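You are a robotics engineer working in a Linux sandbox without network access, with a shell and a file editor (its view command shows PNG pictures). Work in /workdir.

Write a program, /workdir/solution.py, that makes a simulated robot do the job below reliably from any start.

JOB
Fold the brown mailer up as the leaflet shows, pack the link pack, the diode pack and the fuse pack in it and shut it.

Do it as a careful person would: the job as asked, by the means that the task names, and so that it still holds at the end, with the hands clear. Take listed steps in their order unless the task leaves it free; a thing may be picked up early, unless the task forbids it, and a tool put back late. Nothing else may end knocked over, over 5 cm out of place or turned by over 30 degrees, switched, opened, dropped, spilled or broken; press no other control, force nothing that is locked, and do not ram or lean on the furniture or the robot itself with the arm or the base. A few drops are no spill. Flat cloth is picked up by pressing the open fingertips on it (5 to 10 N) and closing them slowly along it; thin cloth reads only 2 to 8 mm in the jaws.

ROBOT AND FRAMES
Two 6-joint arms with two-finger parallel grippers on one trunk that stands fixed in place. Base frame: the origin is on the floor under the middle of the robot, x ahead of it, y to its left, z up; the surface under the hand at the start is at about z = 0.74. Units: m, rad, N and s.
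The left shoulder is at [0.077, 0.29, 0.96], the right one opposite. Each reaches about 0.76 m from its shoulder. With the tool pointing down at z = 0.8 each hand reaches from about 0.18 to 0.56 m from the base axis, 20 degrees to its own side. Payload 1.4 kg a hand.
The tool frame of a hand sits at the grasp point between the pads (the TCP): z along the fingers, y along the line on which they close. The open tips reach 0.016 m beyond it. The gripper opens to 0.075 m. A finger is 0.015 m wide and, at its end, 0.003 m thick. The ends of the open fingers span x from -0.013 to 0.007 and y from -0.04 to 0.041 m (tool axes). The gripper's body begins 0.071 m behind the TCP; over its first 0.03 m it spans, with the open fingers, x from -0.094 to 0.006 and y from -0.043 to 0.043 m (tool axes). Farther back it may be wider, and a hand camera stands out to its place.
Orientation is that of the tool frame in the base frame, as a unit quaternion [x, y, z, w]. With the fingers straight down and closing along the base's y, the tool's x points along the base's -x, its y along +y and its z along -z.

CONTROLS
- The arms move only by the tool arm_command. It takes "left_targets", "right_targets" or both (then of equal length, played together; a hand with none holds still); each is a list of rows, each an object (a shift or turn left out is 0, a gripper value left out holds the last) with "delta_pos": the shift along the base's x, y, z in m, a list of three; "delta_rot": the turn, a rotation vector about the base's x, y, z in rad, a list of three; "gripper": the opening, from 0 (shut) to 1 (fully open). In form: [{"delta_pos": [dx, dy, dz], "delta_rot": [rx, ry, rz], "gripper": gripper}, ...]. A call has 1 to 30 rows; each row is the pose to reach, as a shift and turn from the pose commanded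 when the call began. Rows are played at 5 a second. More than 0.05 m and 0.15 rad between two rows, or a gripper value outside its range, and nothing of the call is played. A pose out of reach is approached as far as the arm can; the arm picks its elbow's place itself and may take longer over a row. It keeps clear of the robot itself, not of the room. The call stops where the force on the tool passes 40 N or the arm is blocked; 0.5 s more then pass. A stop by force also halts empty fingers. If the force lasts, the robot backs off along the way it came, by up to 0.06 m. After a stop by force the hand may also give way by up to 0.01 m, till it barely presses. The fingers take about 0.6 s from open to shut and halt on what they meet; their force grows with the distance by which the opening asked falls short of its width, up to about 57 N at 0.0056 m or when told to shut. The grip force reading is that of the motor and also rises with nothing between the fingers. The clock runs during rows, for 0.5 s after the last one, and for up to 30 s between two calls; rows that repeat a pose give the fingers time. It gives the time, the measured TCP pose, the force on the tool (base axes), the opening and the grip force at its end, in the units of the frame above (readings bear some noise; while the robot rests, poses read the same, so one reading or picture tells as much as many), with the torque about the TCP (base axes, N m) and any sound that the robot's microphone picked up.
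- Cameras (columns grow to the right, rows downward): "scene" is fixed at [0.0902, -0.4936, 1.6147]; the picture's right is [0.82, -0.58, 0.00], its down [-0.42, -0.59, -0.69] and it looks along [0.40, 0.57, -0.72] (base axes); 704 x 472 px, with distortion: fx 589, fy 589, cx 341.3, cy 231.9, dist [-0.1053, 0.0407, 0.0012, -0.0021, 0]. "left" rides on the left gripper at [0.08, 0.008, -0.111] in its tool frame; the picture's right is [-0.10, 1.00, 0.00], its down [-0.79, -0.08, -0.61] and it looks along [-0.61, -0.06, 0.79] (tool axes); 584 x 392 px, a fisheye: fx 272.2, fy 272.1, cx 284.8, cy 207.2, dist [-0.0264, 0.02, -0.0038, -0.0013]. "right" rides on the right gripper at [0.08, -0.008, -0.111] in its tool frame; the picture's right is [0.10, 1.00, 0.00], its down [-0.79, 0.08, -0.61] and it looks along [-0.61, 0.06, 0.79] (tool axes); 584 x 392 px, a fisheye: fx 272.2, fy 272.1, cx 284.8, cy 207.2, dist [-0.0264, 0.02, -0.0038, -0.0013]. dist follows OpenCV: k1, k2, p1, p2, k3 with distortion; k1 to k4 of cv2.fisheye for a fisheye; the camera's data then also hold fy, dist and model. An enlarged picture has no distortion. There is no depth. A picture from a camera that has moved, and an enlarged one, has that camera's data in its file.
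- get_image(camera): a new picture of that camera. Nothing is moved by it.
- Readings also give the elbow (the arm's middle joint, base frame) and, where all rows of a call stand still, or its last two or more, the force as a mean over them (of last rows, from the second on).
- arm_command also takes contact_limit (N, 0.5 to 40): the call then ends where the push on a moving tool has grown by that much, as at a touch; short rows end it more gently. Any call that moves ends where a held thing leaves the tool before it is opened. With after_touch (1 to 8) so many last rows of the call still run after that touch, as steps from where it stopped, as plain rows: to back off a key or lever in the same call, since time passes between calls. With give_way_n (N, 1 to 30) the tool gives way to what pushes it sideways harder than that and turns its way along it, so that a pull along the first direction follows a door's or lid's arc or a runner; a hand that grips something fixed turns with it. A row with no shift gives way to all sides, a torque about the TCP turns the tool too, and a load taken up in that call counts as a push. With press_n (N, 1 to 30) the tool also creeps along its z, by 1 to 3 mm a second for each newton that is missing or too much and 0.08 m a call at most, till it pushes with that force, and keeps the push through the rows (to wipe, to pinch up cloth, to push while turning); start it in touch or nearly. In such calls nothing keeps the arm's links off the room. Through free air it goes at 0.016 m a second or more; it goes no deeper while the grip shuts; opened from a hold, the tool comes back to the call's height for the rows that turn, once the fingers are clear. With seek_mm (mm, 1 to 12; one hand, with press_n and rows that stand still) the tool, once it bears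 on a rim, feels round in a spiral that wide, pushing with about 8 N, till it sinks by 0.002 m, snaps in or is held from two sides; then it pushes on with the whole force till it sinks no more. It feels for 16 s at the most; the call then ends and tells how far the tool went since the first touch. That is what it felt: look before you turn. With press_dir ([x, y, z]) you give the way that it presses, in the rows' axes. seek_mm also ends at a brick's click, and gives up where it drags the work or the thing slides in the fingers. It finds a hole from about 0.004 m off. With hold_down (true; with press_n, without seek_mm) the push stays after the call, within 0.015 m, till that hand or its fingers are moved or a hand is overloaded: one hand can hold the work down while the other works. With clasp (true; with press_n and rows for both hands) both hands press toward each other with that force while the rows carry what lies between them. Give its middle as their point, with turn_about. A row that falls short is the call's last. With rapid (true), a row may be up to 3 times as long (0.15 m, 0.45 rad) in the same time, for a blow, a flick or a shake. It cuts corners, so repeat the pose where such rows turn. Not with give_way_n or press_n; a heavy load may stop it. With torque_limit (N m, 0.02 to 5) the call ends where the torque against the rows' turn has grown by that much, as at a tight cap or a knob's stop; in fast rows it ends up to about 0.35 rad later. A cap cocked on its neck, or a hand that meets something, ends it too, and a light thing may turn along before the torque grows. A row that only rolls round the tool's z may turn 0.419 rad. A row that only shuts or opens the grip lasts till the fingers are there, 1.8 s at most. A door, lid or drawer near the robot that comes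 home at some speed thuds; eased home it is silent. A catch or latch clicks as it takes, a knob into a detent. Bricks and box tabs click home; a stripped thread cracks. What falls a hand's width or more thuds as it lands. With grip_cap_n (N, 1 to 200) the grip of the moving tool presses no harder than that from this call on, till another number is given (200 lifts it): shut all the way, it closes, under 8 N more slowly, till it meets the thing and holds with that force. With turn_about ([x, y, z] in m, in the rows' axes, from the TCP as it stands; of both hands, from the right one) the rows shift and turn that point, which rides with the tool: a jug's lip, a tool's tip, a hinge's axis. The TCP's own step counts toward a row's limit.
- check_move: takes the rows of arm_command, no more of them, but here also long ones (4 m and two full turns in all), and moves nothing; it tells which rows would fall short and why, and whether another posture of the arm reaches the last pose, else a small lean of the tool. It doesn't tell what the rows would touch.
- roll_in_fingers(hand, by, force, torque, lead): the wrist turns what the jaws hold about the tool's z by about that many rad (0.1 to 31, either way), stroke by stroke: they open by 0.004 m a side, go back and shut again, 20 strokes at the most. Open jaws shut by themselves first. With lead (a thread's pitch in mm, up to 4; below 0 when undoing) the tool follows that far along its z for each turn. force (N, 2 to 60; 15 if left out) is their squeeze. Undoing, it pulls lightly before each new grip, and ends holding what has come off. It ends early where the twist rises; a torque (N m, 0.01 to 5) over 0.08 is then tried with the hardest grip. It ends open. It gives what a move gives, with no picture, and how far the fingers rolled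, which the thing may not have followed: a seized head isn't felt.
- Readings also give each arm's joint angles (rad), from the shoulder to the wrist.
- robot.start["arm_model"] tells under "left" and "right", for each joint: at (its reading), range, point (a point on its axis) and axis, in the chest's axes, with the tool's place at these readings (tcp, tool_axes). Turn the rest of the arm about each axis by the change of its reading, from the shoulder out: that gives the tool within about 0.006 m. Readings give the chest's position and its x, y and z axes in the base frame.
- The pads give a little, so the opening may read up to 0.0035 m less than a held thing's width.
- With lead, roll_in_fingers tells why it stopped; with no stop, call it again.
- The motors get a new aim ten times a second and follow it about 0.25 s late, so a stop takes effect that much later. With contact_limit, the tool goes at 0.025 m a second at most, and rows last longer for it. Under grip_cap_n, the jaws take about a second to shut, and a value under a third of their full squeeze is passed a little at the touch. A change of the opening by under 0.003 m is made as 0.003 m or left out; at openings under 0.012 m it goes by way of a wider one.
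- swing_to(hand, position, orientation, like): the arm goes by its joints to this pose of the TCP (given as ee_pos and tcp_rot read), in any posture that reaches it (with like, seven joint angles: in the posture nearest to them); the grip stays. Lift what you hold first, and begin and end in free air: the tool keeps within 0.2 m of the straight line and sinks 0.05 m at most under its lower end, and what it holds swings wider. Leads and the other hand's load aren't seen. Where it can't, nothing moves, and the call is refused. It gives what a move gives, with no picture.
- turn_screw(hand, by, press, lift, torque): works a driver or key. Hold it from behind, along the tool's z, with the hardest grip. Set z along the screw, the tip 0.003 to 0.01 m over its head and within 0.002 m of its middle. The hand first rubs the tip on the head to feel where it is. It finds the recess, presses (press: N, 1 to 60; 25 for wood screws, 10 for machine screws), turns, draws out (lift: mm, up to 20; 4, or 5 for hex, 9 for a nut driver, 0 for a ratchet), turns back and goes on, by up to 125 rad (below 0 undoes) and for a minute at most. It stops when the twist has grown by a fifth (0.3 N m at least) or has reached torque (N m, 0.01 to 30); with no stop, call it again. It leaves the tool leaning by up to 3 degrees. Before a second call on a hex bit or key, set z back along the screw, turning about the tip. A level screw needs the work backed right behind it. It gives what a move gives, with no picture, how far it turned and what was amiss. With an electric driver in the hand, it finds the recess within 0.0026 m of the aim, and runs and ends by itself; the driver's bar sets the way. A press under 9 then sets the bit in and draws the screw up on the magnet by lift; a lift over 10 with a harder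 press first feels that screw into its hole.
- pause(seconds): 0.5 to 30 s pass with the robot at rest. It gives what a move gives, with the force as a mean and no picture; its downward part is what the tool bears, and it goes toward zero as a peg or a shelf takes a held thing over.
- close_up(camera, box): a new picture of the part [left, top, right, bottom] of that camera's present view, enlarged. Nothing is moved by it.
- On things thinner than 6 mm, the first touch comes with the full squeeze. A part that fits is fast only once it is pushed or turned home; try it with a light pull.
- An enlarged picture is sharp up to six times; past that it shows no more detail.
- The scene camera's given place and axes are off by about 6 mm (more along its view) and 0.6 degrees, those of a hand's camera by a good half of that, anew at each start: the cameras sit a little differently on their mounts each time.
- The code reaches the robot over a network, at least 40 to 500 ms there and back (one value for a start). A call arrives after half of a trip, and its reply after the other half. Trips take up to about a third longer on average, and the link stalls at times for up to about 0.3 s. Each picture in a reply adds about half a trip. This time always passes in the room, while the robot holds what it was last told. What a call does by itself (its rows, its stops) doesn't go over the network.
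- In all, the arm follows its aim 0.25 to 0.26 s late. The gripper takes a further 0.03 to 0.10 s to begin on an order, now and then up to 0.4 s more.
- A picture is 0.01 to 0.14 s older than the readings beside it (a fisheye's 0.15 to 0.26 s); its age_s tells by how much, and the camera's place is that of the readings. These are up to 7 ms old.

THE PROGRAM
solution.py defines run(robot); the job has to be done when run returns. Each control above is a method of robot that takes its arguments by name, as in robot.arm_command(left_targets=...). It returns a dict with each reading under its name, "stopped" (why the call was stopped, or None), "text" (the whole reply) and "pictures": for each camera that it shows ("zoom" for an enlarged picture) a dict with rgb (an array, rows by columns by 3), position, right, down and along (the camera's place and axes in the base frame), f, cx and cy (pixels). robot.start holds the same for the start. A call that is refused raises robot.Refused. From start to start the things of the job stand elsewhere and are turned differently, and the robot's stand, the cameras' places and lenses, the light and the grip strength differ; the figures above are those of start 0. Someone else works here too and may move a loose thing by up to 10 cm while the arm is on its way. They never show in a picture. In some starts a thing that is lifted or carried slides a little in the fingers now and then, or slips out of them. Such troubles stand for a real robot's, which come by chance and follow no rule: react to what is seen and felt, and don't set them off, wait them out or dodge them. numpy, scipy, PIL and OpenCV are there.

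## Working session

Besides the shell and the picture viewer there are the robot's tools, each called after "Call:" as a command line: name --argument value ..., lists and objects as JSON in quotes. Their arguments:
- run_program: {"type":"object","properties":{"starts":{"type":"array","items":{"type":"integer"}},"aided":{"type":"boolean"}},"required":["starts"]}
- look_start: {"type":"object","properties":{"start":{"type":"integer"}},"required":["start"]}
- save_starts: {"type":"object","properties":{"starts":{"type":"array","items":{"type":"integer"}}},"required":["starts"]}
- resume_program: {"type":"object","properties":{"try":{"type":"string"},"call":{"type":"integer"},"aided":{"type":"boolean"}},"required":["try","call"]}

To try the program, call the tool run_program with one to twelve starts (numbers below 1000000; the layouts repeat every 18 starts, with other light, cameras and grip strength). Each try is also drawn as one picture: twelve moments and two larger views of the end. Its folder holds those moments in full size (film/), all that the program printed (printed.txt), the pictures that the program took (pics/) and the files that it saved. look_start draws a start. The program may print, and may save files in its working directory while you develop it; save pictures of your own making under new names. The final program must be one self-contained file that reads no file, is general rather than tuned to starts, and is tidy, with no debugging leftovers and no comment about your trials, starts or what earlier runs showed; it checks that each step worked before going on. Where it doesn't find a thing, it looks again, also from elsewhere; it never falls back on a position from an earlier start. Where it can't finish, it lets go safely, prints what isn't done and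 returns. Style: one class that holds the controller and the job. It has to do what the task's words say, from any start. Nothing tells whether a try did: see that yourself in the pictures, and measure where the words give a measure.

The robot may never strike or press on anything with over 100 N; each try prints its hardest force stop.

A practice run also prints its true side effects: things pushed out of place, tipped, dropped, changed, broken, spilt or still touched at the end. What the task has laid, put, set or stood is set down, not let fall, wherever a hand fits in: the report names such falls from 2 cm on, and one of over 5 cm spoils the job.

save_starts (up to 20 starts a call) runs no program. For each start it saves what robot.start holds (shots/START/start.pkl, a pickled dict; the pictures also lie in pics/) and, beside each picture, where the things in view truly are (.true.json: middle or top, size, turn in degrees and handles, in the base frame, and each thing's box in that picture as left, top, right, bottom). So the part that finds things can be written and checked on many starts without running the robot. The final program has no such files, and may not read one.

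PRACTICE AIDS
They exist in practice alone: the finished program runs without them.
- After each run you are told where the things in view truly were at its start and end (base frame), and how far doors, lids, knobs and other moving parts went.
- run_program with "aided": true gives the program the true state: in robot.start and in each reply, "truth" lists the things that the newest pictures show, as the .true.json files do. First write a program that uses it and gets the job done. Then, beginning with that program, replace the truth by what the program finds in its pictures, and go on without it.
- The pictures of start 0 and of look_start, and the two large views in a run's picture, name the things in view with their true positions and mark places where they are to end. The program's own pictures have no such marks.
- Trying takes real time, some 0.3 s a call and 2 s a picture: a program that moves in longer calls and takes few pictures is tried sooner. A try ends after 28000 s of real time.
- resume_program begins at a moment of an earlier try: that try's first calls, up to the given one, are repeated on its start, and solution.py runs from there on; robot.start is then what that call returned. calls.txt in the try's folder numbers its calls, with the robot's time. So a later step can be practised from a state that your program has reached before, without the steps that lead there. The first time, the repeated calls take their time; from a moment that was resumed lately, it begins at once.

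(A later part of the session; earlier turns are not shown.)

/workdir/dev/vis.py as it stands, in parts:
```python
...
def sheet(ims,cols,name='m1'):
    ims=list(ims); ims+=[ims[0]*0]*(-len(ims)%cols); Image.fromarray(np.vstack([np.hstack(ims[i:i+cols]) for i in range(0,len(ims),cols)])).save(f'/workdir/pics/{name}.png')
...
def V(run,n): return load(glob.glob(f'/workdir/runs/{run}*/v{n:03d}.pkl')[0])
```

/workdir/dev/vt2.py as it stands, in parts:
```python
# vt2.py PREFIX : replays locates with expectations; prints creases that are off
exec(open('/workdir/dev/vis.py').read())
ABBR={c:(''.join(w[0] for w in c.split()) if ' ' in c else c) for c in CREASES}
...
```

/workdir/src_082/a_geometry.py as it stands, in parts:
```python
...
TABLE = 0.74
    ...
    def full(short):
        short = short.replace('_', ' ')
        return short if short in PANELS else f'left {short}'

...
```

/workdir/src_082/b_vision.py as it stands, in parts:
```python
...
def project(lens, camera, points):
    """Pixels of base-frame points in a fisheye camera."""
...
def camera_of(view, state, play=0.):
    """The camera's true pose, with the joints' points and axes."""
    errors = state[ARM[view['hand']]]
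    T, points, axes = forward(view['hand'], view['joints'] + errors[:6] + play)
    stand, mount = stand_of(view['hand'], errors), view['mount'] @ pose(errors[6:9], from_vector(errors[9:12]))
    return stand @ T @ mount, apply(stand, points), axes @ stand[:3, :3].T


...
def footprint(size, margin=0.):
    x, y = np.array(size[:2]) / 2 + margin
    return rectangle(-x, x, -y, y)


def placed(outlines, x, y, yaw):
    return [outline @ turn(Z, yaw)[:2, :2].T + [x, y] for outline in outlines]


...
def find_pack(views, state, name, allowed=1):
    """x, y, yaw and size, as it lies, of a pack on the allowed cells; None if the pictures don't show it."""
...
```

```bash
cd /workdir; sed -n 288,380p src/b_vision.py; sed -n 308,345p runs/082_start121/log.txt | cut -c1-150
```

```text
# Each pack's size, and two lines that bound its tint (red over blue, green over both, one).
PACKS = {'link pack': ((.085, .040, .017), [(0, -1, -.09), (-.3, 0, .11)]),
         'diode pack': ((.085, .045, .017), [(0, 1, -.1), (-.3, 0, .1)]),
         'fuse pack': ((.082, .032, .017), [(.22, -1, -.113), (.3, 0, -.11)])}


def pack_colour(view, name):
    """How surely each pixel has a pack's colour."""
    margins = [warm * view['tint'][0] + green * view['tint'][1] + one for warm, green, one in PACKS[name][1]]
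    return np.clip(.5 + np.minimum(*margins) / .04, 0, 1)


def pack_image(view, state, name, grid, height):
    """On a fine grid: 1 on a pack's colour and on its bright label, 0 elsewhere, a half where the view is hidden."""
    colour, light, hidden = (from_above(view, state, image, grid, height, outside) for image, outside in
                             ((pack_colour(view, name), 0), (view['light'], 0), (view['hidden'], 1)))
    cell = grid[1, 0, 0] - grid[0, 0, 0]
    table = np.median(light[hidden < 1] if hidden.min() < 1 else 0)
    label = (light > min(1.25 * table, (table + 255) / 2)) * grown(colour, .02, cell)
    filled = cv2.morphologyEx(np.maximum(colour, label).astype(np.float32), cv2.MORPH_CLOSE, np.ones((7, 7)))
    return np.maximum(filled, .5 * hidden)


def ringed(shape, cell):
    """A shape's mean less that of a band round it, as a filter."""
    shape = np.pad(shape, round(.012 / cell))
    band = grown(shape, .012, cell) - grown(shape, .004, cell)
    return shape / shape.sum() - band / band.sum()


def match_pack(views, state, name, near, size):
    """Score, x, y and yaw of the best match of a pack's silhouette about a point."""
    cell, best = .0015, (-np.inf,)
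    grid = square_grid(.09, cell) + near
    seen = [(pack_image(view, state, name, grid, size[2] / 2), camera_of(view, state)[0][:3, 3]) for view in views]
    within_reach = np.linalg.norm(grid - near, axis=2) < .03
    for yaw in range(-90, 90, 3):
        score = sum(covered(image, ringed(stamp([shadow(eye, (*near, yaw, size), size[2] / 2) - near], cell), cell))
                    for image, eye in seen) / len(seen)
        best = max(best, (score[within_reach].max(), *grid[peak(score * within_reach)], yaw))
    return best


def find_pack(views, state, name, allowed=1):
    """x, y, yaw and size, as it lies, of a pack on the allowed cells; None if the pictures don't show it."""
    size, weights, colours = PACKS[name][0], [], []
    for view in views:
        ray = camera_of(view, state)[0][:3, 3] - np.dstack([GRID, np.full(GRID.shape[:2], TABLE)])
        nearness = (unit(ray)[..., 2] > .3) * unit(ray)[..., 2] / (ray ** 2).sum(2)
        weights.append(nearness * cv2.blur(from_above(view, state, 1 - view['hidden']), (21, 21)) ** 4)
        colours.append(from_above(view, state, pack_colour(view, name), height=size[2] / 2))
    weights = np.array(weights)
    votes = (weights * colours).sum(0) / (weights.sum(0) + 1)
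    scores = allowed * np.max([covered(votes, ringed(stamp(placed([footprint(size)], 0, 0, yaw)), CELL))
                               for yaw in range(0, 180, 15)], 0)
    matches = []
    for _ in range(3):
        cell = peak(scores)
        nearest = [views[i] for i in np.argsort(-weights[:, cell[0], cell[1]])[:3]
                   if weights[i][cell] >= .4 * weights[:, cell[0], cell[1]].max()]
        for lying, doubt in ((size, 0), ((size[0], size[2], size[1]), .08)):
            score, *place = match_pack(nearest, state, name, GRID[cell], lying)
            matches.append((score - doubt, *place, lying))
        scores = scores * (np.linalg.norm(GRID - GRID[cell], axis=2) > .06)
    score, *found = max(matches)
    return found if score > .5 else None


def prepare(picture, greys):
    """Each pixel's tint against the grey table, whether it is brown (above zero) and whether a black gripper hides it.

    greys gathers the table's tint in all of that camera's pictures, since the mailer may fill a single one.
    """
    colours = cv2.GaussianBlur(picture['rgb'].astype(np.float32), (0, 0), .7)
    red, green, blue = np.log(colours + 8).transpose(2, 0, 1)
    light, tint = colours.mean(2), np.array([red - blue, green - (red + blue) / 2])
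    dark = light < .42 * np.percentile(light, 75)
    greys.append(np.median(tint[:, ~dark & (tint[0] <= np.median(tint[0, ~dark]))], 1))
    tint -= np.percentile(greys, 30, axis=0)[:, None, None]
    black = (light < .27 * np.percentile(light, 75)) & (cv2.blur(tint[0], (3, 3)) < .3) & (np.abs(tint[1]) < .15)
    black = cv2.morphologyEx(black.astype(np.uint8), cv2.MORPH_OPEN, np.ones((4, 4)))
    orange = (cv2.blur(tint[0], (3, 3)) > .85).astype(np.uint8)
    hidden, foreign = (cv2.dilate(mask, np.ones((7, 7))).astype(np.float32) for mask in (black, black | orange))
    return dict(light=colours.max(2), tint=tint, brown=tint[0] - .2, hidden=hidden, foreign=foreign,
                lens={key: picture[key] for key in ('f', 'fy', 'cx', 'cy', 'dist')})


  slide fuse pack [  0.615   0.299 -39.   ] left [ 0.    -0.008]
  316 t677 hover L(608,303,81)e(-7,5,-6)g0.0f[5,0,-1] box(2,-3)-0 front=89 lid=-1 lbe=90 rfe=90 rbe=90 ro=90 rt=87 ri=93 rw=-1
  pack fuse pack [  0.627   0.299 -39.   ] true (array([0.621, 0.294, 0.748]), -40.0, 0, '(231,234,8)')
  318 t680 drag L(625,306,16)e(-2,8,-1)g0.0f[2,-1,7] box(2,-3)-0 front=89 lid=-1 lbe=90 rfe=90 rbe=90 ro=90 rt=87 ri=93 rw=-1
  319 t682 drag L(624,302,15)e(-3,11,-2)g0.0f[-11,3,7] box(2,-3)-0 front=89 lid=-1 lbe=90 rfe=90 rbe=90 ro=90 rt=87 ri=93 rw=-1
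  320 t683 drag L(627,294,16)e(-1,7,-1)g0.0f[-12,1,6] [fuse(631,287,748)-41,0] box(2,-3)-0 front=89 lid=-1 lbe=90 rfe=90 rbe=90 ro=90 rt=87 ri=93 rw=-
  321 t684 drag L(627,297,17)e(2,6,-0)g0.0f[11,1,3] box(2,-3)-0 lid=-1 lbe=90 rfe=90 rbe=90 ro=90 rt=87 ri=93 rw=-1
  322 t686 drag L(628,301,70)e(1,4,-7)g0.0f[-11,0,-1] box(2,-3)-0 lid=-1 lbe=90 lo=90 lt=87 rfe=90 rbe=90 ro=90 rt=87 ri=93 rw=-1
  TEXT 324 stopped in row 12 (left hand): the arm was blocked; the commanded pose is now the measured ['stopped in row 12 (left hand): the arm was blo
  324 t690 rest L(-41,212,152)e(0,0,0)g0.0f[3,0,2] box(2,-3)-0 lo=90 lt=87 li=92 rfe=90 rbe=90 ro=90 rt=87 ri=93 rw=-1 STOP stopped in row 12 (left ha
  RECOVER stopped in row 12 (left hand): the arm was blocked; the commanded pose is now the measured one
  325 t694 withdraw L(-58,217,243)e(-10,-1,-4)g25.1f[-1,-1,-4] box(2,-3)-0 lid=-1 lt=87 rfe=90 rbe=90 ro=90 rt=87 ri=93 rw=-1
  326 t697 withdraw R(-67,221,245)e(0,1,5)g25.1f[1,1,-4] box(2,-3)-0 lfe=90 lo=90 lt=87 li=92 rfe=90 ro=90 rt=87 ri=93 rw=-1
  327 t699 rest L(-59,212,131)e(-9,2,-9)g0.0f[0,1,3] R(-52,210,136)e(-2,-0,-4)g0.0f[0,1,3] box(2,-3)-0 lfe=90 lbe=90 lo=90 lt=87 li=92 rfe=90 ro=90 rt
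  328 t701 rest L(-58,209,132)e(-8,-1,-8)g0.0f[-1,2,0] box(2,-3)-0 lfe=90 lbe=90 lo=90 lt=87 li=92 rfe=90 ro=90 rt=87 ri=93 rw=-1
  LOC v65 [0.394 0.054 1.604] 0.2s 0.98 off(2,-0)-0.2 lfe=90/80! lbe=90/79! lt=87/91 lw=0/5 rt=87/90 rw=-1/3
  slide fuse pack [  0.721   0.272 -30.   ] left [-0.104  0.   ]
  331 t706 hover L(720,264,96)e(-0,-8,9)g0.0f[0,0,2] box(2,-0)-0 front=89 back=91 lid=-1 rfe=90 rbe=90 ro=90 rt=87 ri=93 rw=-1
  pack fuse pack None true (array([0.623, 0.286, 0.748]), -41.0, 0, '(232,226,8)')
  333 t709 rest L(320,239,95)e(-1,1,-1)g0.0f[14,0,0] box(2,-0)-0 front=89 back=91 lid=-1 rfe=90 rbe=90 ro=90 rt=87 ri=93 rw=-1
  334 t713 rest L(-51,207,149)e(-1,-3,9)g0.0f[4,0,1] box(2,-0)-0 lfe=90 lo=90 lt=87 li=92 rfe=90 rbe=90 ro=90 rt=87 ri=93 rw=-1
  pack fuse pack None true (array([0.623, 0.286, 0.748]), -41.0, 0, '(232,226,8)')
  335 t715 search L(-1,239,153)e(-1,-1,3)g0.0f[-7,-1,-1] box(2,-0)-0 lbe=90 lo=90 lt=87 li=92 rfe=90 rbe=90 ro=90 rt=87 ri=93 rw=-1
  337 t719 rest L(-48,208,148)e(2,-2,8)g0.0f[5,0,0] box(2,-0)-0 lfe=90 lo=90 lt=87 li=92 rfe=90 rbe=90 ro=90 rt=87 ri=93 rw=-1
  338 t721 search R(-0,241,149)e(-0,1,-1)g0.0f[-8,1,-1] box(2,-0)-0 lfe=90 lbe=90 lo=90 lt=87 li=92 rfe=90 ro=90 rt=87 ri=93 rw=-1
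  340 t725 rest R(-49,211,145)e(1,1,5)g0.0f[5,-2,2] box(2,-0)-0 lfe=90 lbe=90 lo=90 lt=87 li=92 rfe=90 ro=90 rt=87 ri=93 rw=-1
  341 t728 search L(-37,30,132)e(-2,0,2)g0.0f[-5,4,-1] box(2,-0)-0 front=89 back=91 lid=-1 lfe=90 lbe=90 lo=90 lt=87 li=92 rw=-1
  343 t733 rest L(-48,207,149)e(2,-3,9)g0.0f[4,0,1] box(2,-0)-0 lfe=90 lbe=90 lo=90 lt=87 li=92 rfe=90 ro=90 rt=87 ri=93 rw=-1
  344 t736 hover R(343,64,74)e(-1,1,-3)g75.0f[0,0,3] box(2,-0)-0 front=89 lid=-1 lfe=90 lt=87 rfe=90 rbe=90 ro=90 rt=87 ri=93 rw=-1
  pack fuse pack None true (array([0.623, 0.286, 0.748]), -41.0, 0, '(232,226,8)')
  346 t741 rest R(-47,212,144)e(3,2,4)g15.0f[3,-1,0] box(2,-0)-0 lfe=90 lbe=90 lo=90 lt=87 li=92 rfe=90 ro=90 rt=87 ri=93 rw=-1
  LOC v72 [0.395 0.052 1.694] 0.1s 0.98 off(1,2)-0.3 lfe=90/80! lbe=90/79! lo=90/93 lt=87/91 lw=0/6 rfe=90/86 rt=87/90 rw=-1/3
  348 t744 search L(-1,239,152)e(-1,-1,2)g0.0f[-5,-1,0] box(1,2)-0 lbe=90 lo=90 lt=87 li=92 rfe=90 rbe=90 ro=90 rt=87 ri=93 rw=-1
  350 t748 rest L(-49,208,148)e(1,-2,8)g0.0f[4,0,2] box(1,2)-0 lfe=90 lbe=90 lo=90 lt=87 li=92 rfe=90 ro=90 rt=87 ri=93 rw=-1
  351 t750 search R(-0,241,149)e(-0,1,-1)g0.0f[-7,2,-2] box(1,2)-0 lfe=90 lbe=90 lo=90 lt=87 li=92 rfe=90 ro=90 rt=87 ri=93 rw=-1
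  353 t754 rest R(-49,211,144)e(1,1,4)g0.0f[5,-1,0] box(1,2)-0 lfe=90 lbe=90 lo=90 lt=87 li=92 rfe=90 ro=90 rt=87 ri=93 rw=-1
  354 t757 search L(-35,30,133)e(0,0,3)g0.0f[-6,4,-1] box(1,2)-0 front=89 back=91 lid=-1 lfe=90 lbe=90 lo=90 lt=87 li=92 rw=-1
  356 t762 rest L(-49,208,148)e(1,-2,8)g0.0f[5,0,2] box(1,2)-0 lfe=90 lbe=90 lo=90 lt=87 li=92 rfe=90 ro=90 rt=87 ri=93 rw=-1
```

```bash
cd /workdir; cat > /tmp/a.py <<'E'
exec(open('/workdir/dev/vis.py').read())
ims=[]
for n in range(61,73):
    v=V('082_start121',n); p=find_pack([v],v['state'],'fuse pack'); print(n,v['call'],v['hand'],p and np.round(p[:3],3))
    if n in (61,62,63,64,67,68,69,70,71):
        im=v['picture']['rgb'].copy()
        if p:
            o=placed([footprint(p[3])],*p[:3])[0]; u=project(v['lens'],camera_of(v,v['state'])[0],np.c_[o,np.full(4,TABLE+p[3][2])]); cv2.polylines(im,[u.round().astype(np.int32)],True,(0,255,0))
        cv2.putText(im,str(n),(5,20),0,.7,(255,255,0)); ims.append(im)
sheet(ims,3)
E
python3 /tmp/a.py
```

```text
61 308 left [  0.681   0.377 -39.   ]
62 314 left [  0.615   0.299 -39.   ]
63 317 left [  0.627   0.299 -39.   ]
64 323 left [  0.721   0.272 -30.   ]
65 329 left [  0.621   0.285 -39.   ]
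66 330 right None
67 332 left None
68 336 left None
69 339 right None
70 342 left [ 0.343 -0.066 75.   ]
71 345 right None
72 347 right None
```

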